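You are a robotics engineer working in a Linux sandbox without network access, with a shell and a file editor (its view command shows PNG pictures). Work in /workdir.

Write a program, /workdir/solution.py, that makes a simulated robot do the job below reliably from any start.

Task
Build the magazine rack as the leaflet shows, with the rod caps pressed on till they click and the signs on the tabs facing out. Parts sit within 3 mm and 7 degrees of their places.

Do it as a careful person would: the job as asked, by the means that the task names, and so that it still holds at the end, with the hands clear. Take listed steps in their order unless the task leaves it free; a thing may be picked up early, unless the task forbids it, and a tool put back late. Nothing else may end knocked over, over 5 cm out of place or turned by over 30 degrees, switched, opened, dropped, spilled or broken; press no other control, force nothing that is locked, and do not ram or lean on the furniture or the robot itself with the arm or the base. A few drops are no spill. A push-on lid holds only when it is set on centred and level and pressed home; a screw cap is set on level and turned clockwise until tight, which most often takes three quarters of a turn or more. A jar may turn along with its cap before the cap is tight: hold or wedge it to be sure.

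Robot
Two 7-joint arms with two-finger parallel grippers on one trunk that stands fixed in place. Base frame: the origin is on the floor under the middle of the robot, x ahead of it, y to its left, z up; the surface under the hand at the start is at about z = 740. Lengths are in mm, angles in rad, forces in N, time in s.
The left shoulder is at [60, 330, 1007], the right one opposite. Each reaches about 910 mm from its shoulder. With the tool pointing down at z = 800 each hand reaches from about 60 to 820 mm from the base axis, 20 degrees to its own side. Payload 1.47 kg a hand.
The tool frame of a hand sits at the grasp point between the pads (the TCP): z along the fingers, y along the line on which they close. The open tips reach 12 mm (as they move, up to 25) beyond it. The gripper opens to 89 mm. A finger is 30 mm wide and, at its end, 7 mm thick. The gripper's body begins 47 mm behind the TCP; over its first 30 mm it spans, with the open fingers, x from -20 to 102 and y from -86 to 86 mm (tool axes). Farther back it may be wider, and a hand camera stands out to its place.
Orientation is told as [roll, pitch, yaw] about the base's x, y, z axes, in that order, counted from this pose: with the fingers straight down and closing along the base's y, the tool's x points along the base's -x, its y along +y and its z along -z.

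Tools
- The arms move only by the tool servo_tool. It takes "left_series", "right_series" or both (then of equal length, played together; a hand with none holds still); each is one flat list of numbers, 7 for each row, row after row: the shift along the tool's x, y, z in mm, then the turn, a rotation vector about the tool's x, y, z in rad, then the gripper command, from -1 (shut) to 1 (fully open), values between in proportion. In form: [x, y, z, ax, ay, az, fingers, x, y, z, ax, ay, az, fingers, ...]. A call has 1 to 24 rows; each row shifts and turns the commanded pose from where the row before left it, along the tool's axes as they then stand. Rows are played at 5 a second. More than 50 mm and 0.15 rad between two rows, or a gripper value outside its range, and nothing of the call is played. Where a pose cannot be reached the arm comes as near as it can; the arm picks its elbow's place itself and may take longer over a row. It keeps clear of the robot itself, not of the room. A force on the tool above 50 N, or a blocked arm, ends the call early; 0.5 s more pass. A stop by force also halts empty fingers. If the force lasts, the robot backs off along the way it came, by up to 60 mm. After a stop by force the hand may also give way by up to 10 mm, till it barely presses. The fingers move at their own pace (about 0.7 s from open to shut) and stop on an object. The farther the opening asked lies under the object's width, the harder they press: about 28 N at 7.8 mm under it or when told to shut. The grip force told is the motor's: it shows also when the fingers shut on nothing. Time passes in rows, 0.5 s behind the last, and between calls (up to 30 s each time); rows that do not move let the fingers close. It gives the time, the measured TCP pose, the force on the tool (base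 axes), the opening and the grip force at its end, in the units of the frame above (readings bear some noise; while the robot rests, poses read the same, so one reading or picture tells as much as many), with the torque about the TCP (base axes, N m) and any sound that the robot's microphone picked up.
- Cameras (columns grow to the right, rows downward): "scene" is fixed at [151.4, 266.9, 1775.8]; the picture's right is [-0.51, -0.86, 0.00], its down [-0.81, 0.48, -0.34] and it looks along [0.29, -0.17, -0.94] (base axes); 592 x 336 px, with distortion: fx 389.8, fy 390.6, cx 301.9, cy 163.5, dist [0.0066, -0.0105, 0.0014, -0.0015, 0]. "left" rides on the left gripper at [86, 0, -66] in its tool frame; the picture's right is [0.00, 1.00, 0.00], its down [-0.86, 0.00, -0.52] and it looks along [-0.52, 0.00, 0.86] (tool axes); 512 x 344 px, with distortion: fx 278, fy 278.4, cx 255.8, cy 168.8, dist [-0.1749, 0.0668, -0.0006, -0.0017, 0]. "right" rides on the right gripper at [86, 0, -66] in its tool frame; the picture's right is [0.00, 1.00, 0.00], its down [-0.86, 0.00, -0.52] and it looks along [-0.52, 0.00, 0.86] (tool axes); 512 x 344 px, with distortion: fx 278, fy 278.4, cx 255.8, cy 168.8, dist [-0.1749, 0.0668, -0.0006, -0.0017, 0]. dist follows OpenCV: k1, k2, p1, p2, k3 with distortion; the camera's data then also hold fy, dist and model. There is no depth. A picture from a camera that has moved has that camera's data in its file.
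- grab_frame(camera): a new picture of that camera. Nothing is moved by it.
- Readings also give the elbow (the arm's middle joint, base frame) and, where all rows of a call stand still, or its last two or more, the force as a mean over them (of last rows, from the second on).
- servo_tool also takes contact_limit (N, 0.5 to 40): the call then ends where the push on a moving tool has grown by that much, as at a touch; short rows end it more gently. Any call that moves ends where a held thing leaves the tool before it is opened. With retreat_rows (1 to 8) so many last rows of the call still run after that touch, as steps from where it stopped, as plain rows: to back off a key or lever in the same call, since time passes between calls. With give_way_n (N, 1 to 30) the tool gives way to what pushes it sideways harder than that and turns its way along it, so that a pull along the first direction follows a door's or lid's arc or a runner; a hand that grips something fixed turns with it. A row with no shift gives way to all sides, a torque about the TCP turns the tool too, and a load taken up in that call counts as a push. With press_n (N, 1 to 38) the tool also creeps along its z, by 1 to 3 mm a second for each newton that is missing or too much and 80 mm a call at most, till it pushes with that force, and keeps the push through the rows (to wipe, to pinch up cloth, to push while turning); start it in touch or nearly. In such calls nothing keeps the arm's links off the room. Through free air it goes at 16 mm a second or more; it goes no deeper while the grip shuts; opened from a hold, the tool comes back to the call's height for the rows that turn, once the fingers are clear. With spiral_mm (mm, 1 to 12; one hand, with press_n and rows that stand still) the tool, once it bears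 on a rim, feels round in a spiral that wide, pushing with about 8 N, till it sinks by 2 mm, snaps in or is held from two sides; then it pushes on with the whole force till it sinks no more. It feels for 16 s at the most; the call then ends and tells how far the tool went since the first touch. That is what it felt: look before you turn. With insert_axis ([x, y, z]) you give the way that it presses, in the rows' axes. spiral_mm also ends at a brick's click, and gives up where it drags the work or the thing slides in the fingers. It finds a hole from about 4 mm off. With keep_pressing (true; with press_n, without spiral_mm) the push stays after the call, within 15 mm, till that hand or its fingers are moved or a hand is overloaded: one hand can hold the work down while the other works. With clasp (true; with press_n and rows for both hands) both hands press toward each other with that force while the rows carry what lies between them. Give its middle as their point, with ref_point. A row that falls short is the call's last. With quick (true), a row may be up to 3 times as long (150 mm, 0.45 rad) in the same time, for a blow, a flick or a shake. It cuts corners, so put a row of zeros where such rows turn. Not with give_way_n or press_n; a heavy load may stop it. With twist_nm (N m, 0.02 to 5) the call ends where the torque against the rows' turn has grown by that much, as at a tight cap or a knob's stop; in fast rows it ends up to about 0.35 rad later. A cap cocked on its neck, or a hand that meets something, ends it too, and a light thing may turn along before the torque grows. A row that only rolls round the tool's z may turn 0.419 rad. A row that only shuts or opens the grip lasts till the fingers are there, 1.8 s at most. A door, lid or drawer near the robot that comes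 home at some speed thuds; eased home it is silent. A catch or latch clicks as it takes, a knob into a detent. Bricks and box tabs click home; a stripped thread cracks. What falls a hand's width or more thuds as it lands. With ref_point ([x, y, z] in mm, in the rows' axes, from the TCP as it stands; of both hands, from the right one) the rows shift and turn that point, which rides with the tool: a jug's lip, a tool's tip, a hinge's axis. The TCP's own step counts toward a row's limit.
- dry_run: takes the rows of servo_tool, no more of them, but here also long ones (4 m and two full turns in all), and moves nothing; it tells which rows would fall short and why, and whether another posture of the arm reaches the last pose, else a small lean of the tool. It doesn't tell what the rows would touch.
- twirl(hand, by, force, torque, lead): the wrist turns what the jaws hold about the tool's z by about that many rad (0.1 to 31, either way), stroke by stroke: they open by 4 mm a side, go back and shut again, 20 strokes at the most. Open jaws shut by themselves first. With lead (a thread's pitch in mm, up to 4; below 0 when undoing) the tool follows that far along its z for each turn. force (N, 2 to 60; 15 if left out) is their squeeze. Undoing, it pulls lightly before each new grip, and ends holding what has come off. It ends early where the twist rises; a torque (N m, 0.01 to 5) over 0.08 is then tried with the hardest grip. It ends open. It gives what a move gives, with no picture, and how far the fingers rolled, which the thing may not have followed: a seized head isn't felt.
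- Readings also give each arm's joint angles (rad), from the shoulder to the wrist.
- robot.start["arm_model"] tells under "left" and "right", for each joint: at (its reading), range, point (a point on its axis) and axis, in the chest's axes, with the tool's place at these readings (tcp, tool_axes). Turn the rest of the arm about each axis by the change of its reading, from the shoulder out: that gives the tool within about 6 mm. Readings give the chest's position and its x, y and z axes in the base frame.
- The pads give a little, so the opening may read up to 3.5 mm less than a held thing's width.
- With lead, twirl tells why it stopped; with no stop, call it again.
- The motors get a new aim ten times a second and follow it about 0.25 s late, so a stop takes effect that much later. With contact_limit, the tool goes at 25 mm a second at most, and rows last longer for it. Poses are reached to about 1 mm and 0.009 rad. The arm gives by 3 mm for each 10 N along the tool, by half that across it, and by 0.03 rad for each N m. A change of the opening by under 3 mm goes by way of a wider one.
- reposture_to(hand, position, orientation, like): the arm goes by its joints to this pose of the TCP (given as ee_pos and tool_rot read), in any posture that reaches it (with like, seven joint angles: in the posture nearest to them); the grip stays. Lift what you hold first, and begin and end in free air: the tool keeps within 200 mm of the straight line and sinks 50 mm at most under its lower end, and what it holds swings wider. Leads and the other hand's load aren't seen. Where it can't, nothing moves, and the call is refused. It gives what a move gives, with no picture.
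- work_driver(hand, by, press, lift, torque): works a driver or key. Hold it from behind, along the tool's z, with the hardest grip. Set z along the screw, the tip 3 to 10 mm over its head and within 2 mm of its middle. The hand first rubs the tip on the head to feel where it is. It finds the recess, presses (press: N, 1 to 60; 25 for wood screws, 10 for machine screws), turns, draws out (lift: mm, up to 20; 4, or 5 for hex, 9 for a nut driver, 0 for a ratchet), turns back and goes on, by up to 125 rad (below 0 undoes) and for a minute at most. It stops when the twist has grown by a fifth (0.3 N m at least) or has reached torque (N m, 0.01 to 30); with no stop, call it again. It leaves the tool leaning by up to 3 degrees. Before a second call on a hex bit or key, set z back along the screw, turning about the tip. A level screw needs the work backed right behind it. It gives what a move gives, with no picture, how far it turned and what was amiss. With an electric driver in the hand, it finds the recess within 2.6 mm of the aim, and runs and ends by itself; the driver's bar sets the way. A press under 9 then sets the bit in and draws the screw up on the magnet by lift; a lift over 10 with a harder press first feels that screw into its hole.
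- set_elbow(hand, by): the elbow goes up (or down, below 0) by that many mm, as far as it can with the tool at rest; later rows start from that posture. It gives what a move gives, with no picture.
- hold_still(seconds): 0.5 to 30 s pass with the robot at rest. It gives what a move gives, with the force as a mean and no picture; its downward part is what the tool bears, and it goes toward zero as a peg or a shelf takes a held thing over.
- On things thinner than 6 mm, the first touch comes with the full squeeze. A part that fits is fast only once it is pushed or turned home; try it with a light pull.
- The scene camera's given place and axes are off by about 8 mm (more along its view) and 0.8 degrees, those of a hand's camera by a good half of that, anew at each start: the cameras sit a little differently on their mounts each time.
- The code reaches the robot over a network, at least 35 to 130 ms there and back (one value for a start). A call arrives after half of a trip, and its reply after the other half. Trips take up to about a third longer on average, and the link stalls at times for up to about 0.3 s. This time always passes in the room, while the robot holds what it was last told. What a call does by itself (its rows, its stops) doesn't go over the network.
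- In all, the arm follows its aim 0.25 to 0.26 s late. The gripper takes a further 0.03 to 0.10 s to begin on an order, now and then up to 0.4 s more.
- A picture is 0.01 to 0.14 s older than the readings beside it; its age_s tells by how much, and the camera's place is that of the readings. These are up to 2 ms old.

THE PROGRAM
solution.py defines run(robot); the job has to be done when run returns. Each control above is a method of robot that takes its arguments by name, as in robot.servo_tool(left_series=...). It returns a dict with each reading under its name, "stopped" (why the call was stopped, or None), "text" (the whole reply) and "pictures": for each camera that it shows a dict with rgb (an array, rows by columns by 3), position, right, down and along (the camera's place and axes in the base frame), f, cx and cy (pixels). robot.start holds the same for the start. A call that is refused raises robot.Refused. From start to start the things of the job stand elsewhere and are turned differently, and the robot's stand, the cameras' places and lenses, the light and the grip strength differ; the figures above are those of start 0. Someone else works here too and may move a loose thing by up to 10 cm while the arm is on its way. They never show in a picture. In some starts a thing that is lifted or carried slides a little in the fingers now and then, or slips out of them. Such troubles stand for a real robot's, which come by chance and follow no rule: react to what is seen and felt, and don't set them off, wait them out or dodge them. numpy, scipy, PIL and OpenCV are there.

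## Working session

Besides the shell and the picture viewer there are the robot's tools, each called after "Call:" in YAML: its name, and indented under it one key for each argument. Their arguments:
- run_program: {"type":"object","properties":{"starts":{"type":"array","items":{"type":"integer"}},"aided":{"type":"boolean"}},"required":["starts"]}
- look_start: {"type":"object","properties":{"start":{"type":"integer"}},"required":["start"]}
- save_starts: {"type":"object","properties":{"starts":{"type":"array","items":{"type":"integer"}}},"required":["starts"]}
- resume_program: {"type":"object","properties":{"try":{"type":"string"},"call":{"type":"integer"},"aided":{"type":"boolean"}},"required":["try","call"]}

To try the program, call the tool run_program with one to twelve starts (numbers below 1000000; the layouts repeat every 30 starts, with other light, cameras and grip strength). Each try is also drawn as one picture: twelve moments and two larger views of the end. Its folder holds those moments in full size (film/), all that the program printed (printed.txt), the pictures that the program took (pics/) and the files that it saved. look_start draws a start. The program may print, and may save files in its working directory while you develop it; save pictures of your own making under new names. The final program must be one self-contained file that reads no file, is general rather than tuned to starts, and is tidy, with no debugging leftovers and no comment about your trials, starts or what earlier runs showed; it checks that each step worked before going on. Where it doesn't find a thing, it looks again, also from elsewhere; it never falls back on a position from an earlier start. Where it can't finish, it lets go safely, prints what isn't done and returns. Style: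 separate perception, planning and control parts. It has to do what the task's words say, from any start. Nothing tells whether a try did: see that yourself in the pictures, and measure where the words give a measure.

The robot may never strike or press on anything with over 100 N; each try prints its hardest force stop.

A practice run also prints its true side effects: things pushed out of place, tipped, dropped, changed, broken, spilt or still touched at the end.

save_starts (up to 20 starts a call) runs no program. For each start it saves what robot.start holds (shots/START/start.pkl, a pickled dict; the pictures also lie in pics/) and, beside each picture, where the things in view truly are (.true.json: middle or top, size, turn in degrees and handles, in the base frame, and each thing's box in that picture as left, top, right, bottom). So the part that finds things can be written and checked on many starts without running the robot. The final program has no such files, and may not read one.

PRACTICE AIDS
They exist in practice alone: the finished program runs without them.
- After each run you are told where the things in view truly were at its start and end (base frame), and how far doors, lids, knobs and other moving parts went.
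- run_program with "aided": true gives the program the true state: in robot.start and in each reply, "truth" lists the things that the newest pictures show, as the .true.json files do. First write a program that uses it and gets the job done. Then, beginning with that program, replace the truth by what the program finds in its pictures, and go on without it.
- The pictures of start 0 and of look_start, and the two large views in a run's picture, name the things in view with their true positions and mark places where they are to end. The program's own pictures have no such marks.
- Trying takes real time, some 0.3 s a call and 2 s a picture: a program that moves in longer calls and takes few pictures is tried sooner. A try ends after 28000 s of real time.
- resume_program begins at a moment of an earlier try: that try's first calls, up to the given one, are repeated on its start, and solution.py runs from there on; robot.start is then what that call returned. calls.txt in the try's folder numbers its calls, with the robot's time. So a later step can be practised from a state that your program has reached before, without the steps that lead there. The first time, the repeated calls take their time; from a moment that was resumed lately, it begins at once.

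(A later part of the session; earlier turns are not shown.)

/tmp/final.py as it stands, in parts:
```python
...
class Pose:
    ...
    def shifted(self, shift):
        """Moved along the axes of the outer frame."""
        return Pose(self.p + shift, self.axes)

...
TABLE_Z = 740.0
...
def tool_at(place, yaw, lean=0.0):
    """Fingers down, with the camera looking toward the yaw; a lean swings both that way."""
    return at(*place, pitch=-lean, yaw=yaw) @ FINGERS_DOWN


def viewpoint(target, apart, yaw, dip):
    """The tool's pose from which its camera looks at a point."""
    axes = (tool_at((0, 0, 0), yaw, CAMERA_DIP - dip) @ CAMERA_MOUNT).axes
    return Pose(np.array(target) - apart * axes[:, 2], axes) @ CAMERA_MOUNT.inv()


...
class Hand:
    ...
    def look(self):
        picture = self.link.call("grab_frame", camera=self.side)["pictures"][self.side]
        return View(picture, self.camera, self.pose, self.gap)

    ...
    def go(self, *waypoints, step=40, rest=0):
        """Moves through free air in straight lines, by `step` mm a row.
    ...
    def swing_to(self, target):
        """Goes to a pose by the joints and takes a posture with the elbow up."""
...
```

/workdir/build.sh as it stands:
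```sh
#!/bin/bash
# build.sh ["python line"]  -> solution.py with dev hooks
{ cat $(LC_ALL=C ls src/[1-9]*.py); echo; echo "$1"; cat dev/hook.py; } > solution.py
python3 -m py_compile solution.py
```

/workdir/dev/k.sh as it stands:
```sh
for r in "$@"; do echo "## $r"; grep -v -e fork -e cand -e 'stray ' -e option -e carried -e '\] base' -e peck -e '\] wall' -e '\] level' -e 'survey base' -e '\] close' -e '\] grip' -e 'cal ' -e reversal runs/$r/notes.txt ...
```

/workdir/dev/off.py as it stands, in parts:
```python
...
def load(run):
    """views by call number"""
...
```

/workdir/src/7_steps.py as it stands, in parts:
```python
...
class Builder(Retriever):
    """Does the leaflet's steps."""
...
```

```bash
cd /workdir && cat > solution.py <<'E'
import glob
exec(''.join(open(f).read() for f in sorted(glob.glob('/workdir/src/[1-9]*.py'))))
def note(*a): pass
def run(robot):
    b=Builder(robot)
    for hand in (b.left,b.right): hand.go(hand.aim.shifted((0,0,max(0.0,TABLE_Z+340-hand.aim.p[2]))))
    b.right.swing_to(tool_at((400,-400,TABLE_Z+340),120))
    b.left.go(viewpoint((800,200,873),430,0,38))
    b.left.look()
E
python3 - <<'E'
import json,glob
for k in range(30):
    d=json.load(open(f'/workdir/shots/{k}/pics/000_scene.true.json'))
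    print(k,[(t['centre'][:2],t['yaw']) for t in (d if isinstance(d,list) else d['things']) if 'leaflet' in t['name']],end='; ')
E
```

```text
0 [([815.0, 245.0], -100.0)]; 1 [([762.0, 327.0], -101.0)]; 2 [([792.0, 68.0], -87.0)]; 3 [([784.0, 187.0], -93.0)]; 4 []; 5 []; 6 [([757.0, 113.0], -101.0)]; 7 [([744.0, 147.0], -90.0)]; 8 []; 9 []; 10 []; 11 []; 12 [([820.0, -14.0], -97.0)]; 13 [([732.0, 131.0], -94.0)]; 14 [([778.0, 128.0], -108.0)]; 15 [([820.0, 152.0], -106.0)]; 16 [([782.0, 148.0], -81.0)]; 17 [([761.0, 85.0], -103.0)]; 18 [([758.0, 171.0], -78.0)]; 19 []; 20 []; 21 [([777.0, 82.0], -72.0)]; 22 [([737.0, 204.0], -87.0)]; 23 [([787.0, 20.0], -99.0)]; 24 [([737.0, 172.0], -88.0)]; 25 [([760.0, 110.0], -90.0)]; 26 []; 27 []; 28 [([825.0, 102.0], -74.0)]; 29 []; 
```

```bash
cd /workdir && sed -i 's/(800,200,873),430/(790,150,873),400/' solution.py
```

```text
(no output)
```

Call:
run_program:
  starts: [1,5,13,19,27,38]

```text
start 1: the program ran to its end; ended at 9 s after 5 calls; force stops 0; side effects: none; picture: runs/050_start1/film.png
truly, at the start (base frame, mm): end board middle [415.0, 517.0, 829.0], turned -90.0 degrees; divider middle [415.0, 565.0, 811.0], turned -90.0 degrees; divider middle [415.0, 469.0, 811.0], turned -90.0 degrees; divider middle [415.0, 373.0, 811.0], turned -90.0 degrees; end board middle [415.0, 421.0, 829.0], turned -90.0 degrees; tie rod middle [465.0, -55.0, 767.0], turned 0.0 degrees; tie rod middle [535.0, -55.0, 767.0], turned 0.0 degrees; season tab middle [305.0, -81.0, 769.0], turned -90.0 degrees; season tab middle [305.0, 45.0, 769.0], turned -90.0 degrees; season tab middle [305.0, -144.0, 769.0], turned -90.0 degrees; season tab middle [305.0, -18.0, 769.0], turned -90.0 degrees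; rod cap middle [390.0, -9.0, 760.0], turned -90.0 degrees; rod cap middle [390.0, -89.0, 760.0], turned -90.0 degrees; rack base middle [415.0, 210.0, 759.0], turned -90.0 degrees; rack leaflet middle [762.0, 327.0, 873.0], turned -101.0 degrees; rack project board middle [415.0, 210.0, 754.0], turned -90.0 degrees
truly, at the end (base frame, mm): end board middle [415.0, 517.0, 829.0], turned -90.0 degrees; divider middle [415.0, 565.0, 811.0], turned -90.0 degrees; divider middle [415.0, 469.0, 811.0], turned -90.0 degrees; divider middle [415.0, 373.0, 811.0], turned -90.0 degrees; end board middle [415.0, 421.0, 829.0], turned -90.0 degrees; tie rod middle [465.0, -55.0, 767.0], turned 0.0 degrees; tie rod middle [535.0, -55.0, 767.0], turned 0.0 degrees; season tab middle [305.0, -81.0, 769.0], turned -90.0 degrees; season tab middle [305.0, 45.0, 769.0], turned -90.0 degrees; season tab middle [305.0, -144.0, 769.0], turned -90.0 degrees; season tab middle [305.0, -18.0, 769.0], turned -90.0 degrees; rod cap middle [390.0, -9.0, 760.0], turned -90.0 degrees; rod cap middle [390.0, -89.0, 760.0], turned -90.0 degrees; rack leaflet middle [762.0, 327.0, 873.0], turned -101.0 degrees; rack base middle [415.0, 210.0, 759.0], turned -90.0 degrees; rack project board middle [415.0, 210.0, 754.0], turned -90.0 degrees

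start 5: the program ran to its end; ended at 9 s after 5 calls; force stops 0; side effects: none; picture: runs/050_start5/film.png
truly, at the start (base frame, mm): end board middle [465.0, 367.0, 829.0], turned -90.0 degrees; divider middle [465.0, 415.0, 811.0], turned -90.0 degrees; divider middle [465.0, 319.0, 811.0], turned -90.0 degrees; divider middle [465.0, 223.0, 811.0], turned -90.0 degrees; end board middle [465.0, 271.0, 829.0], turned -90.0 degrees; tie rod middle [516.0, -205.0, 767.0], turned 0.0 degrees; tie rod middle [586.0, -205.0, 767.0], turned 0.0 degrees; season tab middle [355.0, -231.0, 769.0], turned -90.0 degrees; season tab middle [355.0, -105.0, 769.0], turned -90.0 degrees; season tab middle [355.0, -294.0, 769.0], turned -90.0 degrees; season tab middle [355.0, -168.0, 769.0], turned -90.0 degrees; rod cap middle [440.0, -159.0, 760.0], turned -90.0 degrees; rod cap middle [440.0, -239.0, 760.0], turned -90.0 degrees; rack base middle [465.0, 60.0, 759.0], turned -90.0 degrees; rack project board middle [465.0, 60.0, 754.0], turned -90.0 degrees
truly, at the end (base frame, mm): end board middle [465.0, 367.0, 829.0], turned -90.0 degrees; divider middle [465.0, 415.0, 811.0], turned -90.0 degrees; divider middle [465.0, 319.0, 811.0], turned -90.0 degrees; divider middle [465.0, 223.0, 811.0], turned -90.0 degrees; end board middle [465.0, 271.0, 829.0], turned -90.0 degrees; tie rod middle [516.0, -205.0, 767.0], turned 0.0 degrees; tie rod middle [586.0, -205.0, 767.0], turned 0.0 degrees; season tab middle [355.0, -231.0, 769.0], turned -90.0 degrees; season tab middle [355.0, -105.0, 769.0], turned -90.0 degrees; season tab middle [355.0, -294.0, 769.0], turned -90.0 degrees; season tab middle [355.0, -168.0, 769.0], turned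 -90.0 degrees; rod cap middle [440.0, -159.0, 760.0], turned -90.0 degrees; rod cap middle [440.0, -239.0, 760.0], turned -90.0 degrees; rack leaflet middle [823.0, 139.0, 873.0], turned -79.0 degrees; rack base middle [465.0, 60.0, 759.0], turned -90.0 degrees; rack project board middle [465.0, 60.0, 754.0], turned -90.0 degrees

start 13: the program ran to its end; ended at 8 s after 5 calls; force stops 0; side effects: none; picture: runs/050_start13/film.png
truly, at the start (base frame, mm): end board middle [415.0, 467.0, 829.0], turned -90.0 degrees; divider middle [415.0, 515.0, 811.0], turned -90.0 degrees; divider middle [415.0, 419.0, 811.0], turned -90.0 degrees; divider middle [415.0, 323.0, 811.0], turned -90.0 degrees; end board middle [415.0, 371.0, 829.0], turned -90.0 degrees; tie rod middle [466.0, -105.0, 767.0], turned 0.0 degrees; tie rod middle [536.0, -105.0, 767.0], turned 0.0 degrees; season tab middle [305.0, -131.0, 769.0], turned -90.0 degrees; season tab middle [305.0, -5.0, 769.0], turned -90.0 degrees; season tab middle [305.0, -194.0, 769.0], turned -90.0 degrees; season tab middle [305.0, -68.0, 769.0], turned -90.0 degrees; rod cap middle [390.0, -59.0, 760.0], turned -90.0 degrees; rod cap middle [390.0, -139.0, 760.0], turned -90.0 degrees; rack base middle [415.0, 160.0, 759.0], turned -90.0 degrees; rack project board middle [415.0, 160.0, 754.0], turned -90.0 degrees; rack leaflet middle [732.0, 131.0, 873.0], turned -94.0 degrees
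truly, at the end (base frame, mm): end board middle [415.0, 467.0, 829.0], turned -90.0 degrees; divider middle [415.0, 515.0, 811.0], turned -90.0 degrees; divider middle [415.0, 419.0, 811.0], turned -90.0 degrees; divider middle [415.0, 323.0, 811.0], turned -90.0 degrees; end board middle [415.0, 371.0, 829.0], turned -90.0 degrees; tie rod middle [466.0, -105.0, 767.0], turned 0.0 degrees; tie rod middle [536.0, -105.0, 767.0], turned 0.0 degrees; season tab middle [305.0, -131.0, 769.0], turned -90.0 degrees; season tab middle [305.0, -5.0, 769.0], turned -90.0 degrees; season tab middle [305.0, -194.0, 769.0], turned -90.0 degrees; season tab middle [305.0, -68.0, 769.0], turned -90.0 degrees; rod cap middle [390.0, -59.0, 760.0], turned -90.0 degrees; rod cap middle [390.0, -139.0, 760.0], turned -90.0 degrees; rack leaflet middle [732.0, 131.0, 873.0], turned -94.0 degrees; rack base middle [415.0, 160.0, 759.0], turned -90.0 degrees; rack project board middle [415.0, 160.0, 754.0], turned -90.0 degrees

start 19: the program ran to its end; ended at 9 s after 5 calls; force stops 0; side effects: none; picture: runs/050_start19/film.png
truly, at the start (base frame, mm): end board middle [415.0, 467.0, 829.0], turned -90.0 degrees; divider middle [415.0, 515.0, 811.0], turned -90.0 degrees; divider middle [415.0, 419.0, 811.0], turned -90.0 degrees; divider middle [415.0, 323.0, 811.0], turned -90.0 degrees; end board middle [415.0, 371.0, 829.0], turned -90.0 degrees; tie rod middle [466.0, -105.0, 767.0], turned 0.0 degrees; tie rod middle [536.0, -105.0, 767.0], turned 0.0 degrees; season tab middle [305.0, -131.0, 769.0], turned -90.0 degrees; season tab middle [305.0, -5.0, 769.0], turned -90.0 degrees; season tab middle [305.0, -194.0, 769.0], turned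 -90.0 degrees; season tab middle [305.0, -68.0, 769.0], turned -90.0 degrees; rod cap middle [390.0, -59.0, 760.0], turned -90.0 degrees; rod cap middle [390.0, -139.0, 760.0], turned -90.0 degrees; rack base middle [415.0, 160.0, 759.0], turned -90.0 degrees; rack project board middle [415.0, 160.0, 754.0], turned -90.0 degrees
truly, at the end (base frame, mm): end board middle [415.0, 467.0, 829.0], turned -90.0 degrees; divider middle [415.0, 515.0, 811.0], turned -90.0 degrees; divider middle [415.0, 419.0, 811.0], turned -90.0 degrees; divider middle [415.0, 323.0, 811.0], turned -90.0 degrees; end board middle [415.0, 371.0, 829.0], turned -90.0 degrees; tie rod middle [466.0, -105.0, 767.0], turned 0.0 degrees; tie rod middle [536.0, -105.0, 767.0], turned 0.0 degrees; season tab middle [305.0, -131.0, 769.0], turned -90.0 degrees; season tab middle [305.0, -5.0, 769.0], turned -90.0 degrees; season tab middle [305.0, -194.0, 769.0], turned -90.0 degrees; season tab middle [305.0, -68.0, 769.0], turned -90.0 degrees; rod cap middle [390.0, -59.0, 760.0], turned -90.0 degrees; rod cap middle [390.0, -139.0, 760.0], turned -90.0 degrees; rack leaflet middle [771.0, 215.0, 873.0], turned -87.0 degrees; rack base middle [415.0, 160.0, 759.0], turned -90.0 degrees; rack project board middle [415.0, 160.0, 754.0], turned -90.0 degrees

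start 27: the program ran to its end; ended at 10 s after 5 calls; force stops 0; side effects: none; picture: runs/050_start27/film.png
truly, at the start (base frame, mm): end board middle [515.0, 467.0, 829.0], turned -90.0 degrees; divider middle [515.0, 515.0, 811.0], turned -90.0 degrees; divider middle [515.0, 419.0, 811.0], turned -90.0 degrees; divider middle [515.0, 323.0, 811.0], turned -90.0 degrees; end board middle [515.0, 371.0, 829.0], turned -90.0 degrees; tie rod middle [565.0, -105.0, 767.0], turned 0.0 degrees; tie rod middle [635.0, -105.0, 767.0], turned 0.0 degrees; season tab middle [405.0, -131.0, 769.0], turned -90.0 degrees; season tab middle [405.0, -5.0, 769.0], turned -90.0 degrees; season tab middle [405.0, -194.0, 769.0], turned -90.0 degrees; season tab middle [405.0, -68.0, 769.0], turned -90.0 degrees; rod cap middle [490.0, -59.0, 760.0], turned -90.0 degrees; rod cap middle [490.0, -139.0, 760.0], turned -90.0 degrees; rack base middle [515.0, 160.0, 759.0], turned -90.0 degrees; rack project board middle [515.0, 160.0, 754.0], turned -90.0 degrees
truly, at the end (base frame, mm): end board middle [515.0, 467.0, 829.0], turned -90.0 degrees; divider middle [515.0, 515.0, 811.0], turned -90.0 degrees; divider middle [515.0, 419.0, 811.0], turned -90.0 degrees; divider middle [515.0, 323.0, 811.0], turned -90.0 degrees; end board middle [515.0, 371.0, 829.0], turned -90.0 degrees; tie rod middle [565.0, -105.0, 767.0], turned 0.0 degrees; tie rod middle [635.0, -105.0, 767.0], turned 0.0 degrees; season tab middle [405.0, -131.0, 769.0], turned -90.0 degrees; season tab middle [405.0, -5.0, 769.0], turned -90.0 degrees; season tab middle [405.0, -194.0, 769.0], turned -90.0 degrees; season tab middle [405.0, -68.0, 769.0], turned -90.0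 degrees; rod cap middle [490.0, -59.0, 760.0], turned -90.0 degrees; rod cap middle [490.0, -139.0, 760.0], turned -90.0 degrees; rack base middle [515.0, 160.0, 759.0], turned -90.0 degrees; rack project board middle [515.0, 160.0, 754.0], turned -90.0 degrees; rack leaflet middle [863.0, 131.0, 873.0], turned -96.0 degrees

start 38: the program ran to its end; ended at 8 s after 5 calls; force stops 0; side effects: none; picture: runs/050_start38/film.png
truly, at the start (base frame, mm): end board middle [465.0, 367.0, 829.0], turned -90.0 degrees; divider middle [465.0, 415.0, 811.0], turned -90.0 degrees; divider middle [465.0, 319.0, 811.0], turned -90.0 degrees; divider middle [465.0, 223.0, 811.0], turned -90.0 degrees; end board middle [465.0, 271.0, 829.0], turned -90.0 degrees; tie rod middle [516.0, -205.0, 767.0], turned 0.0 degrees; tie rod middle [586.0, -205.0, 767.0], turned 0.0 degrees; season tab middle [355.0, -231.0, 769.0], turned -90.0 degrees; season tab middle [355.0, -105.0, 769.0], turned -90.0 degrees; season tab middle [355.0, -294.0, 769.0], turned -90.0 degrees; season tab middle [355.0, -168.0, 769.0], turned -90.0 degrees; rod cap middle [440.0, -159.0, 760.0], turned -90.0 degrees; rod cap middle [440.0, -239.0, 760.0], turned -90.0 degrees; rack base middle [465.0, 60.0, 759.0], turned -90.0 degrees; rack project board middle [465.0, 60.0, 754.0], turned -90.0 degrees
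truly, at the end (base frame, mm): end board middle [465.0, 367.0, 829.0], turned -90.0 degrees; divider middle [465.0, 415.0, 811.0], turned -90.0 degrees; divider middle [465.0, 319.0, 811.0], turned -90.0 degrees; divider middle [465.0, 223.0, 811.0], turned -90.0 degrees; end board middle [465.0, 271.0, 829.0], turned -90.0 degrees; tie rod middle [516.0, -205.0, 767.0], turned 0.0 degrees; tie rod middle [586.0, -205.0, 767.0], turned 0.0 degrees; season tab middle [355.0, -231.0, 769.0], turned -90.0 degrees; season tab middle [355.0, -105.0, 769.0], turned -90.0 degrees; season tab middle [355.0, -294.0, 769.0], turned -90.0 degrees; season tab middle [355.0, -168.0, 769.0], turned -90.0 degrees; rod cap middle [440.0, -159.0, 760.0], turned -90.0 degrees; rod cap middle [440.0, -239.0, 760.0], turned -90.0 degrees; rack base middle [465.0, 60.0, 759.0], turned -90.0 degrees; rack leaflet middle [810.0, 60.0, 873.0], turned -79.0 degrees; rack project board middle [465.0, 60.0, 754.0], turned -90.0 degrees
```

```bash
cd /workdir && ./build.sh "import warnings; warnings.filterwarnings('ignore','Gimbal')" && python3 - <<'E'
import cv2,glob,numpy as np
ims=[]
for d in sorted(glob.glob('runs/050_*')):
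    f=sorted(glob.glob(d+'/pics/*left.png'))[-1]; im=cv2.imread(f)[40:280,40:480]; im=cv2.resize(im,None,fx=1.5,fy=1.5,interpolation=cv2.INTER_CUBIC); cv2.putText(im,d[9:],(2,14),0,.5,(0,255,255)); ims.append(im)
cv2.imwrite('/tmp/a.png',np.vstack([np.hstack(ims[k:k+2]) for k in (0,2,4)]))
E
```

```text
(no output)
```

View /tmp/a.png

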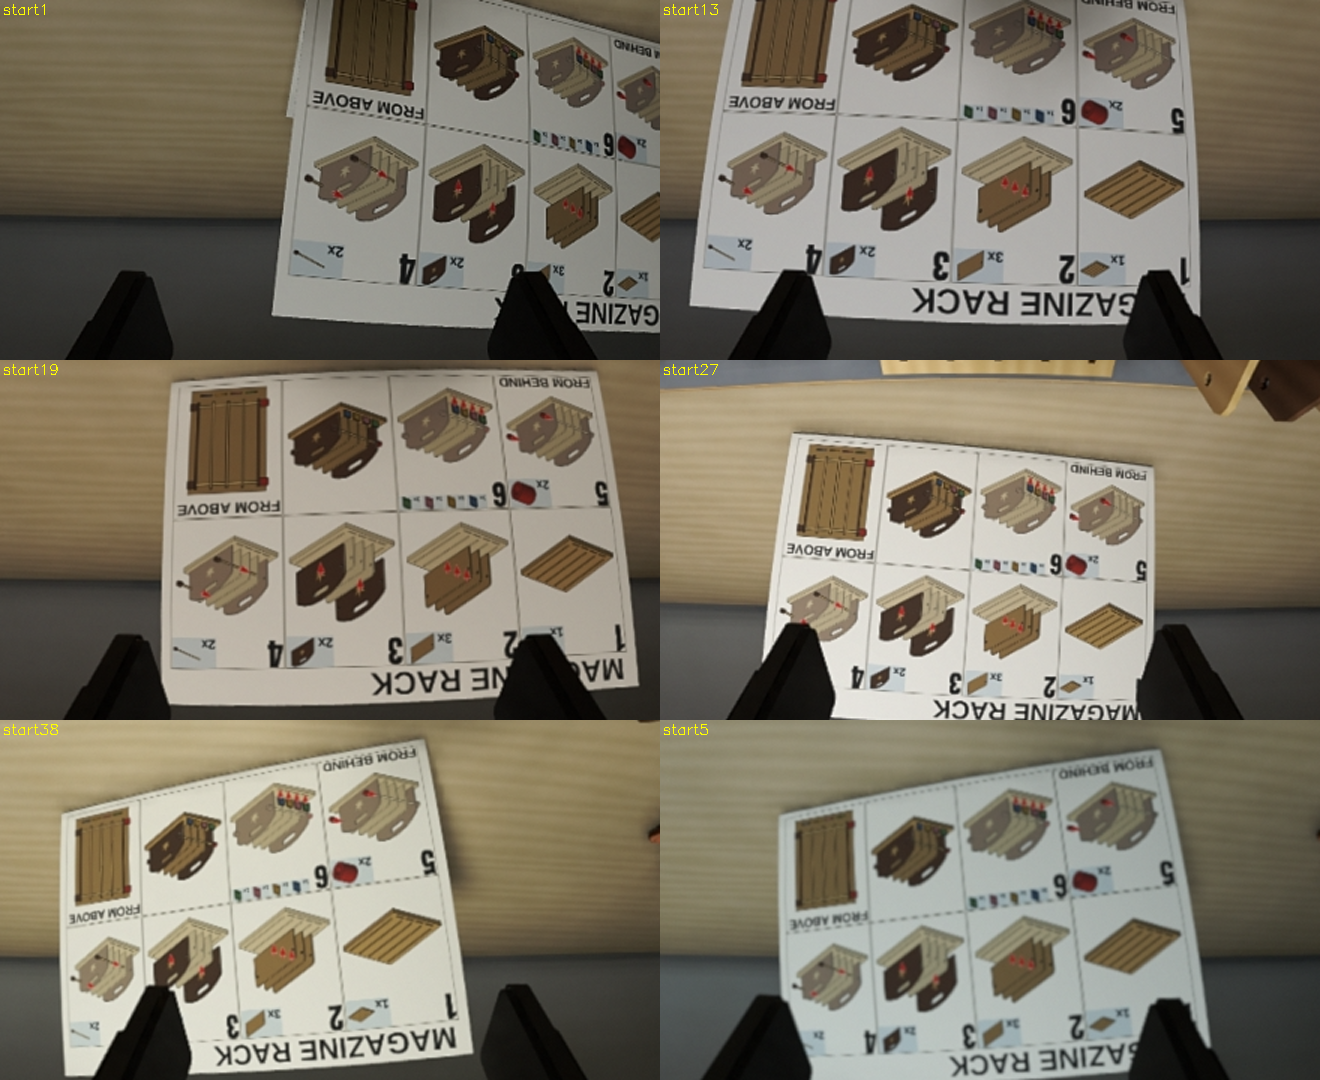

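```bash
cd /workdir && python3 - <<'E'
import cv2,glob,numpy as np
C={'1':(560,60),'13':(985-660,45),'19':(410,425-360),'27':(1000-660,490-360),'38':(255,820-720),'5':(985-660,825-720)}
ims=[]
for s,(x,y) in C.items():
    im=cv2.imread(sorted(glob.glob(f'runs/050_start{s}/pics/*left.png'))[-1]); x=int(x/1.5+40); y=int(y/1.5+40)
    c=im[y-40:y+30,x-60:x+70][::-1,::-1].astype(float); c=np.clip(c/np.percentile(c.reshape(-1,3),90,axis=0)*235,0,255).astype(np.uint8)
    c=cv2.resize(c,None,fx=5,fy=5,interpolation=cv2.INTER_CUBIC); cv2.putText(c,s,(2,20),0,.7,(0,0,255)); ims.append(c)
cv2.imwrite('/tmp/a.png',np.vstack([np.hstack(ims[k:k+2]) for k in (0,2,4)]))
E
```

```text
(no output)
```

View /tmp/a.png

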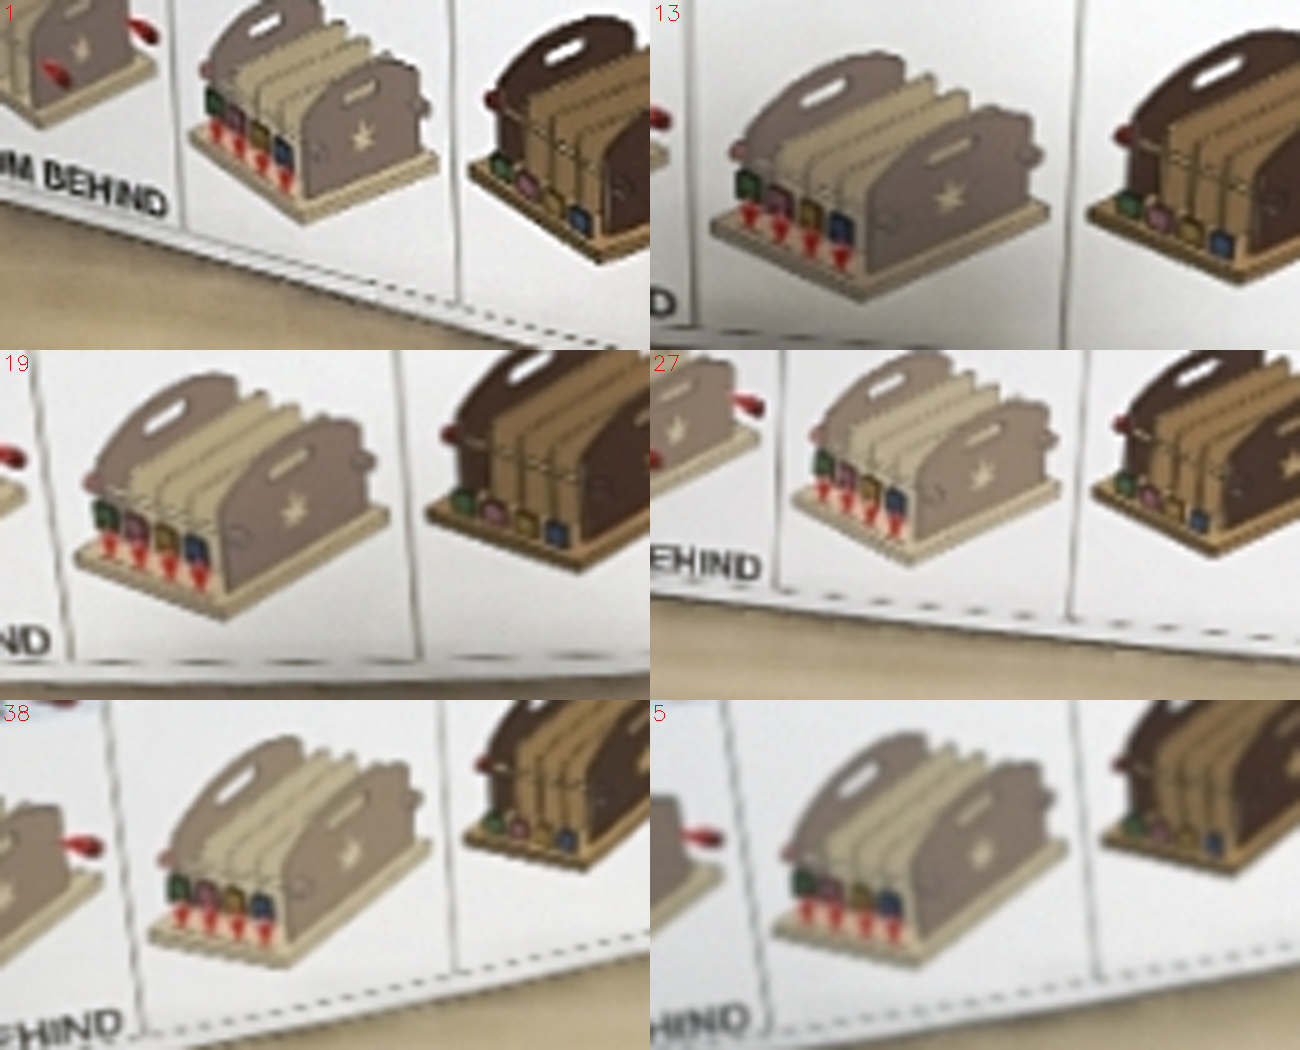

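```bash
cd /workdir && ./build.sh "import warnings; warnings.filterwarnings('ignore','Gimbal'); ONLY=('base','divider','end board','rod','cap'); DROP=dict(parts=('rod',),p=0.4,rows=(2,22),seed=1)"
```

```text
(no output)
```

Call:
run_program:
  starts: [2,6,8,12,14,27]

```text
start 2: the program ran to its end; ended at 365 s after 234 calls; force stops 0; side effects: none; picture: runs/051_start2/film.png
truly, at the start (base frame, mm): end board middle [465.0, 417.0, 829.0], turned -90.0 degrees; divider middle [465.0, 465.0, 811.0], turned -90.0 degrees; divider middle [465.0, 369.0, 811.0], turned -90.0 degrees; divider middle [465.0, 273.0, 811.0], turned -90.0 degrees; end board middle [465.0, 321.0, 829.0], turned -90.0 degrees; tie rod middle [516.0, -155.0, 767.0], turned 0.0 degrees; tie rod middle [586.0, -155.0, 767.0], turned 0.0 degrees; season tab middle [355.0, -181.0, 769.0], turned -90.0 degrees; season tab middle [355.0, -55.0, 769.0], turned -90.0 degrees; season tab middle [355.0, -244.0, 769.0], turned -90.0 degrees; season tab middle [355.0, -118.0, 769.0], turned -90.0 degrees; rod cap middle [440.0, -109.0, 760.0], turned -90.0 degrees; rod cap middle [440.0, -189.0, 760.0], turned -90.0 degrees; rack base middle [465.0, 110.0, 759.0], turned -90.0 degrees; rack project board middle [465.0, 110.0, 754.0], turned -90.0 degrees; rack leaflet middle [792.0, 68.0, 873.0], turned -87.0 degrees
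truly, at the end (base frame, mm): end board middle [476.0, 26.0, 839.0], turned -90.0 degrees; divider middle [476.0, 68.0, 821.0], turned -90.0 degrees; divider middle [476.0, 152.0, 821.0], turned -90.0 degrees; divider middle [476.0, 110.0, 821.0], turned -90.0 degrees; end board middle [476.0, 194.0, 839.0], turned -90.0 degrees; tie rod middle [391.0, -98.0, 757.0], turned -164.0 degrees; tie rod middle [585.0, -155.0, 767.0], turned 0.0 degrees; season tab middle [355.0, -181.0, 769.0], turned -90.0 degrees; season tab middle [355.0, -55.0, 769.0], turned -90.0 degrees; season tab middle [355.0, -244.0, 769.0], turned -90.0 degrees; season tab middle [355.0, -118.0, 769.0], turned -90.0 degrees; rod cap middle [440.0, -109.0, 760.0], turned -90.0 degrees; rod cap middle [440.0, -189.0, 760.0], turned -90.0 degrees
Looking again, since the rod has left the fingers.
Stopped at: near rod, since the rod lies where the fingers cannot get at it.
Not done: near rod, far rod, near cap, far cap

start 6: the program ran to its end; ended at 369 s after 244 calls; force stops 0; side effects: none; picture: runs/051_start6/film.png
truly, at the start (base frame, mm): end board middle [415.0, 467.0, 829.0], turned -90.0 degrees; divider middle [415.0, 515.0, 811.0], turned -90.0 degrees; divider middle [415.0, 419.0, 811.0], turned -90.0 degrees; divider middle [415.0, 323.0, 811.0], turned -90.0 degrees; end board middle [415.0, 371.0, 829.0], turned -90.0 degrees; tie rod middle [466.0, -105.0, 767.0], turned 0.0 degrees; tie rod middle [536.0, -105.0, 767.0], turned 0.0 degrees; season tab middle [305.0, -131.0, 769.0], turned -90.0 degrees; season tab middle [305.0, -5.0, 769.0], turned -90.0 degrees; season tab middle [305.0, -194.0, 769.0], turned -90.0 degrees; season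 tab middle [305.0, -68.0, 769.0], turned -90.0 degrees; rod cap middle [390.0, -59.0, 760.0], turned -90.0 degrees; rod cap middle [390.0, -139.0, 760.0], turned -90.0 degrees; rack base middle [415.0, 160.0, 759.0], turned -90.0 degrees; rack project board middle [415.0, 160.0, 754.0], turned -90.0 degrees; rack leaflet middle [757.0, 113.0, 873.0], turned -101.0 degrees
truly, at the end (base frame, mm): end board middle [426.0, 244.0, 839.0], turned -90.0 degrees; divider middle [427.0, 160.0, 821.0], turned -90.0 degrees; divider middle [427.0, 118.0, 821.0], turned -90.0 degrees; divider middle [426.0, 202.0, 821.0], turned -90.0 degrees; end board middle [427.0, 82.0, 839.0], turned -90.0 degrees; tie rod middle [465.0, -105.0, 767.0], turned 0.0 degrees; tie rod middle [350.0, -6.0, 802.0], turned -110.0 degrees; season tab middle [305.0, -132.0, 769.0], turned -90.0 degrees; season tab middle [305.0, -5.0, 769.0], turned -90.0 degrees; season tab middle [305.0, -194.0, 769.0], turned -90.0 degrees; season tab middle [305.0, -68.0, 769.0], turned -90.0 degrees; rod cap middle [390.0, -59.0, 760.0], turned -90.0 degrees; rod cap middle [390.0, -139.0, 760.0], turned -90.0 degrees
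Looking again, since the rod has left the fingers.
Stopped at: near rod, since the rod lies where the fingers cannot get at it.
Not done: near rod, far rod, near cap, far cap

start 8: the program ran to its end; ended at 426 s after 307 calls; force stops 0; side effects: none; picture: runs/051_start8/film.png
truly, at the start (base frame, mm): end board middle [465.0, 367.0, 829.0], turned -90.0 degrees; divider middle [465.0, 415.0, 811.0], turned -90.0 degrees; divider middle [465.0, 319.0, 811.0], turned -90.0 degrees; divider middle [465.0, 223.0, 811.0], turned -90.0 degrees; end board middle [465.0, 271.0, 829.0], turned -90.0 degrees; tie rod middle [516.0, -205.0, 767.0], turned 0.0 degrees; tie rod middle [586.0, -205.0, 767.0], turned 0.0 degrees; season tab middle [355.0, -231.0, 769.0], turned -90.0 degrees; season tab middle [355.0, -105.0, 769.0], turned -90.0 degrees; season tab middle [355.0, -294.0, 769.0], turned -90.0 degrees; season tab middle [355.0, -168.0, 769.0], turned -90.0 degrees; rod cap middle [440.0, -159.0, 760.0], turned -90.0 degrees; rod cap middle [440.0, -239.0, 760.0], turned -90.0 degrees; rack base middle [465.0, 60.0, 759.0], turned -90.0 degrees; rack project board middle [465.0, 60.0, 754.0], turned -90.0 degrees
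truly, at the end (base frame, mm): end board middle [476.0, 144.0, 839.0], turned -90.0 degrees; divider middle [476.0, 18.0, 821.0], turned -90.0 degrees; divider middle [477.0, 102.0, 821.0], turned -90.0 degrees; divider middle [476.0, 60.0, 821.0], turned -90.0 degrees; end board middle [476.0, -24.0, 839.0], turned -90.0 degrees; tie rod middle [588.0, 57.0, 843.0], turned 0.0 degrees; tie rod middle [364.0, 57.0, 843.0], turned 0.0 degrees; season tab middle [355.0, -231.0, 769.0], turned -90.0 degrees; season tab middle [355.0, -105.0, 769.0], turned -90.0 degrees; season tab middle [355.0, -294.0, 769.0], turned -90.0 degrees; season tab middle [355.0, -168.0, 769.0], turned -90.0 degrees; rod cap middle [439.0, -191.0, 760.0], turned -19.0 degrees; rod cap middle [440.0, -239.0, 760.0], turned -103.0 degrees
Looking again, since the rod cap has left the fingers.
Stopped at: near cap, since the rod cap lies where the fingers cannot get at it.
Not done: near cap, far cap

start 12: the program ran to its end; ended at 636 s after 403 calls; force stops 0; side effects: none; picture: runs/051_start12/film.png
truly, at the start (base frame, mm): end board middle [465.0, 317.0, 829.0], turned -90.0 degrees; divider middle [465.0, 365.0, 811.0], turned -90.0 degrees; divider middle [465.0, 269.0, 811.0], turned -90.0 degrees; divider middle [465.0, 173.0, 811.0], turned -90.0 degrees; end board middle [465.0, 221.0, 829.0], turned -90.0 degrees; tie rod middle [516.0, -255.0, 767.0], turned 0.0 degrees; tie rod middle [586.0, -255.0, 767.0], turned 0.0 degrees; season tab middle [355.0, -281.0, 769.0], turned -90.0 degrees; season tab middle [355.0, -155.0, 769.0], turned -90.0 degrees; season tab middle [355.0, -344.0, 769.0], turned -90.0 degrees; season tab middle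 [355.0, -218.0, 769.0], turned -90.0 degrees; rod cap middle [440.0, -209.0, 760.0], turned -90.0 degrees; rod cap middle [440.0, -289.0, 760.0], turned -90.0 degrees; rack base middle [465.0, 10.0, 759.0], turned -90.0 degrees; rack project board middle [465.0, 10.0, 754.0], turned -90.0 degrees; rack leaflet middle [820.0, -14.0, 873.0], turned -97.0 degrees
truly, at the end (base frame, mm): end board middle [482.0, -130.0, 846.0], turned -81.0 degrees; divider middle [469.0, -75.0, 822.0], turned -81.0 degrees; divider middle [456.0, 0.0, 822.0], turned -81.0 degrees; divider middle [463.0, -40.0, 822.0], turned -81.0 degrees; end board middle [449.0, 42.0, 839.0], turned -81.0 degrees; tie rod middle [597.0, -193.0, 817.0], turned -56.0 degrees; tie rod middle [355.0, -71.0, 846.0], turned 15.0 degrees; season tab middle [351.0, -352.0, 769.0], turned -90.0 degrees; season tab middle [351.0, -226.0, 769.0], turned -90.0 degrees; season tab middle [351.0, -415.0, 769.0], turned -90.0 degrees; season tab middle [351.0, -289.0, 769.0], turned -90.0 degrees; rod cap middle [436.0, -281.0, 760.0], turned -92.0 degrees; rod cap middle [436.0, -361.0, 760.0], turned -99.0 degrees
Looking again, since the rod has left the fingers.
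Looking again, since the rod has left the fingers.
Stopped at: far rod, since the rod lies where the fingers cannot get at it.
Not done: far rod, near cap, far cap

start 14: the program ran to its end; ended at 494 s after 350 calls; force stops 0; side effects: none; picture: runs/051_start14/film.png
truly, at the start (base frame, mm): end board middle [415.0, 417.0, 829.0], turned -90.0 degrees; divider middle [415.0, 465.0, 811.0], turned -90.0 degrees; divider middle [415.0, 369.0, 811.0], turned -90.0 degrees; divider middle [415.0, 273.0, 811.0], turned -90.0 degrees; end board middle [415.0, 321.0, 829.0], turned -90.0 degrees; tie rod middle [466.0, -155.0, 767.0], turned 0.0 degrees; tie rod middle [536.0, -155.0, 767.0], turned 0.0 degrees; season tab middle [305.0, -181.0, 769.0], turned -90.0 degrees; season tab middle [305.0, -55.0, 769.0], turned -90.0 degrees; season tab middle [305.0, -244.0, 769.0], turned -90.0 degrees; season tab middle [305.0, -118.0, 769.0], turned -90.0 degrees; rod cap middle [390.0, -109.0, 760.0], turned -90.0 degrees; rod cap middle [390.0, -189.0, 760.0], turned -90.0 degrees; rack base middle [415.0, 110.0, 759.0], turned -90.0 degrees; rack project board middle [415.0, 110.0, 754.0], turned -90.0 degrees; rack leaflet middle [778.0, 128.0, 873.0], turned -108.0 degrees
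truly, at the end (base frame, mm): end board middle [426.0, 194.0, 839.0], turned -90.0 degrees; divider middle [426.0, 68.0, 821.0], turned -90.0 degrees; divider middle [427.0, 152.0, 821.0], turned -90.0 degrees; divider middle [426.0, 110.0, 821.0], turned -90.0 degrees; end board middle [427.0, 21.0, 839.0], turned -90.0 degrees; tie rod middle [355.0, -100.0, 757.0], turned 177.0 degrees; tie rod middle [315.0, -68.0, 808.0], turned -112.0 degrees; season tab middle [305.0, -188.0, 769.0], turned -91.0 degrees; season tab middle [305.0, -55.0, 769.0], turned -90.0 degrees; season tab middle [305.0, -244.0, 769.0], turned -90.0 degrees; season tab middle [305.0, -118.0, 769.0], turned -90.0 degrees; rod cap middle [390.0, -109.0, 760.0], turned -90.0 degrees; rod cap middle [390.0, -189.0, 760.0], turned -90.0 degrees; teal shorts middle [463.0, 905.0, 758.0], its own corners (two of the hem, then the upper outer ends) [[408.0, 914.0, 741.0], [504.0, 921.0, 741.0], [578.0, 914.0, 742.0], [507.0, 879.0, 741.0]], the middle of its top edge [582.0, 853.0, 746.0], 41% lying open
Looking again, since the rod has left the fingers.
Looking again, since the rod has left the fingers.
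Looking again, since the rod has left the fingers.
Stopped at: near rod, since the rod lies where the fingers cannot get at it.
Not done: near rod, far rod, near cap, far cap

start 27: the program ran to its end; ended at 501 s after 329 calls; force stops 0; side effects: none; picture: runs/051_start27/film.png
truly, at the start (base frame, mm): end board middle [515.0, 467.0, 829.0], turned -90.0 degrees; divider middle [515.0, 515.0, 811.0], turned -90.0 degrees; divider middle [515.0, 419.0, 811.0], turned -90.0 degrees; divider middle [515.0, 323.0, 811.0], turned -90.0 degrees; end board middle [515.0, 371.0, 829.0], turned -90.0 degrees; tie rod middle [565.0, -105.0, 767.0], turned 0.0 degrees; tie rod middle [635.0, -105.0, 767.0], turned 0.0 degrees; season tab middle [405.0, -131.0, 769.0], turned -90.0 degrees; season tab middle [405.0, -5.0, 769.0], turned -90.0 degrees; season tab middle [405.0, -194.0, 769.0], turned -90.0 degrees; season tab middle [405.0, -68.0, 769.0], turned -90.0 degrees; rod cap middle [490.0, -59.0, 760.0], turned -90.0 degrees; rod cap middle [490.0, -139.0, 760.0], turned -90.0 degrees; rack base middle [515.0, 160.0, 759.0], turned -90.0 degrees; rack project board middle [515.0, 160.0, 754.0], turned -90.0 degrees
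truly, at the end (base frame, mm): end board middle [526.0, 244.0, 839.0], turned -90.0 degrees; divider middle [526.0, 118.0, 821.0], turned -90.0 degrees; divider middle [526.0, 202.0, 821.0], turned -90.0 degrees; divider middle [526.0, 160.0, 821.0], turned -90.0 degrees; end board middle [526.0, 76.0, 839.0], turned -90.0 degrees; tie rod middle [638.0, 157.0, 843.0], turned 0.0 degrees; tie rod middle [414.0, 157.0, 843.0], turned 0.0 degrees; season tab middle [405.0, -131.0, 769.0], turned -90.0 degrees; season tab middle [405.0, -194.0, 769.0], turned -90.0 degrees; season tab middle [405.0, -68.0, 769.0], turned -90.0 degrees; rod cap middle [639.0, 260.0, 843.0], turned 179.0 degrees; rod cap middle [414.0, 260.0, 843.0], turned 179.0 degrees; rack base middle [515.0, 160.0, 759.0], turned -90.0 degrees; rack leaflet middle [863.0, 131.0, 873.0], turned -96.0 degrees; rack project board middle [515.0, 160.0, 754.0], turned -90.0 degrees
The rack is built.
```

```bash
cd /workdir && for s in 2 6 8 12 14; do echo "## $s"; dev/k.sh 051_start$s | sed -n '/DROP/,$p' | grep -v "leans\|held" | cut -c1-170 | head -24; done
```

```text
## 2
[189] DROP rod [ 363.91 -176.94  844.73   -0.13    0.1     0.27]
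[192] Looking again, since the rod has left the fingers
[231] strays [('rod', [-54.35, -290.39, 12.9, -2.33, -3.54, 13.21])]
[232] beyond 0
[232] Stopped at: near rod, since the rod lies where the fingers cannot get at it.
## 6
[197] DROP rod [ 314.28 -101.93  844.04   -0.02    0.     -0.18]
[200] Looking again, since the rod has left the fingers
[241] strays [('rod', [-34.42, -236.75, 19.24, 21.85, 2.57, 24.44])]
[242] beyond 0
[242] Stopped at: near rod, since the rod lies where the fingers cannot get at it.
## 8
[261] DROP rod cap [ 439.75 -173.89  831.54    0.85   -0.23   -0.1 ]
[264] Looking again, since the rod cap has left the fingers
[304] strays [('rod cap', [-26.08, -251.81, 1.28, 88.56, 2.1, 7.62])]
[305] beyond 0
[305] Stopped at: near cap, since the rod cap lies where the fingers cannot get at it.
## 12
[252] DROP rod [ 587.83 -222.59  844.63   -0.01   -0.16   -0.12]
[255] Looking again, since the rod has left the fingers
[294] strays [('rod', [123.73, -232.47, 38.79, 8.73, 18.88, -3.91])]
[296] pick right grasp [ -4. -25.  14. -16. -24.  97.] open 40 scoop 0 axis [ 0.    0.55 -0.83] at [ 122. -259.   49.]
[304] pick in False [-0.5  -0.48  1.3  -0.1   0.08  0.05] [0.4, 0.3, -0.2]
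[307] pick shut 22.5 [-1.9, -0.1, -0.5]
[308] pick lifted 30 False 22.5 [-1.7, -0.7, -0.3] [-0.03, -0.02, 0.31]
[324] Looking again, since the rod has left the fingers
[363]    lacking [('rod', 1)]
[363] strays []
[400] strays [('rod', [137.89, -280.29, 33.64, 13.93, 2.78, 4.57])]
[401] beyond 0
[401] Stopped at: far rod, since the rod lies where the fingers cannot get at it.
## 14
[184] DROP rod [ 313.48 -181.43  843.44   -0.27    0.16   -0.03]
[187] Looking again, since the rod has left the fingers
[227] strays []
[241] DROP rod [ 507.29 -238.08  797.86    0.07    0.      0.01]
[244] Looking again, since the rod has left the fingers
[284] strays []
[303] DROP rod [ 315.23 -151.33  843.4     0.07    0.1     0.  ]
[306] Looking again, since the rod has left the fingers
[347] strays [('rod', [-100.06, -257.46, 28.2, 3.26, -3.91, 2.78])]
[348] beyond 0
[348] Stopped at: near rod, since the rod lies where the fingers cannot get at it.
```

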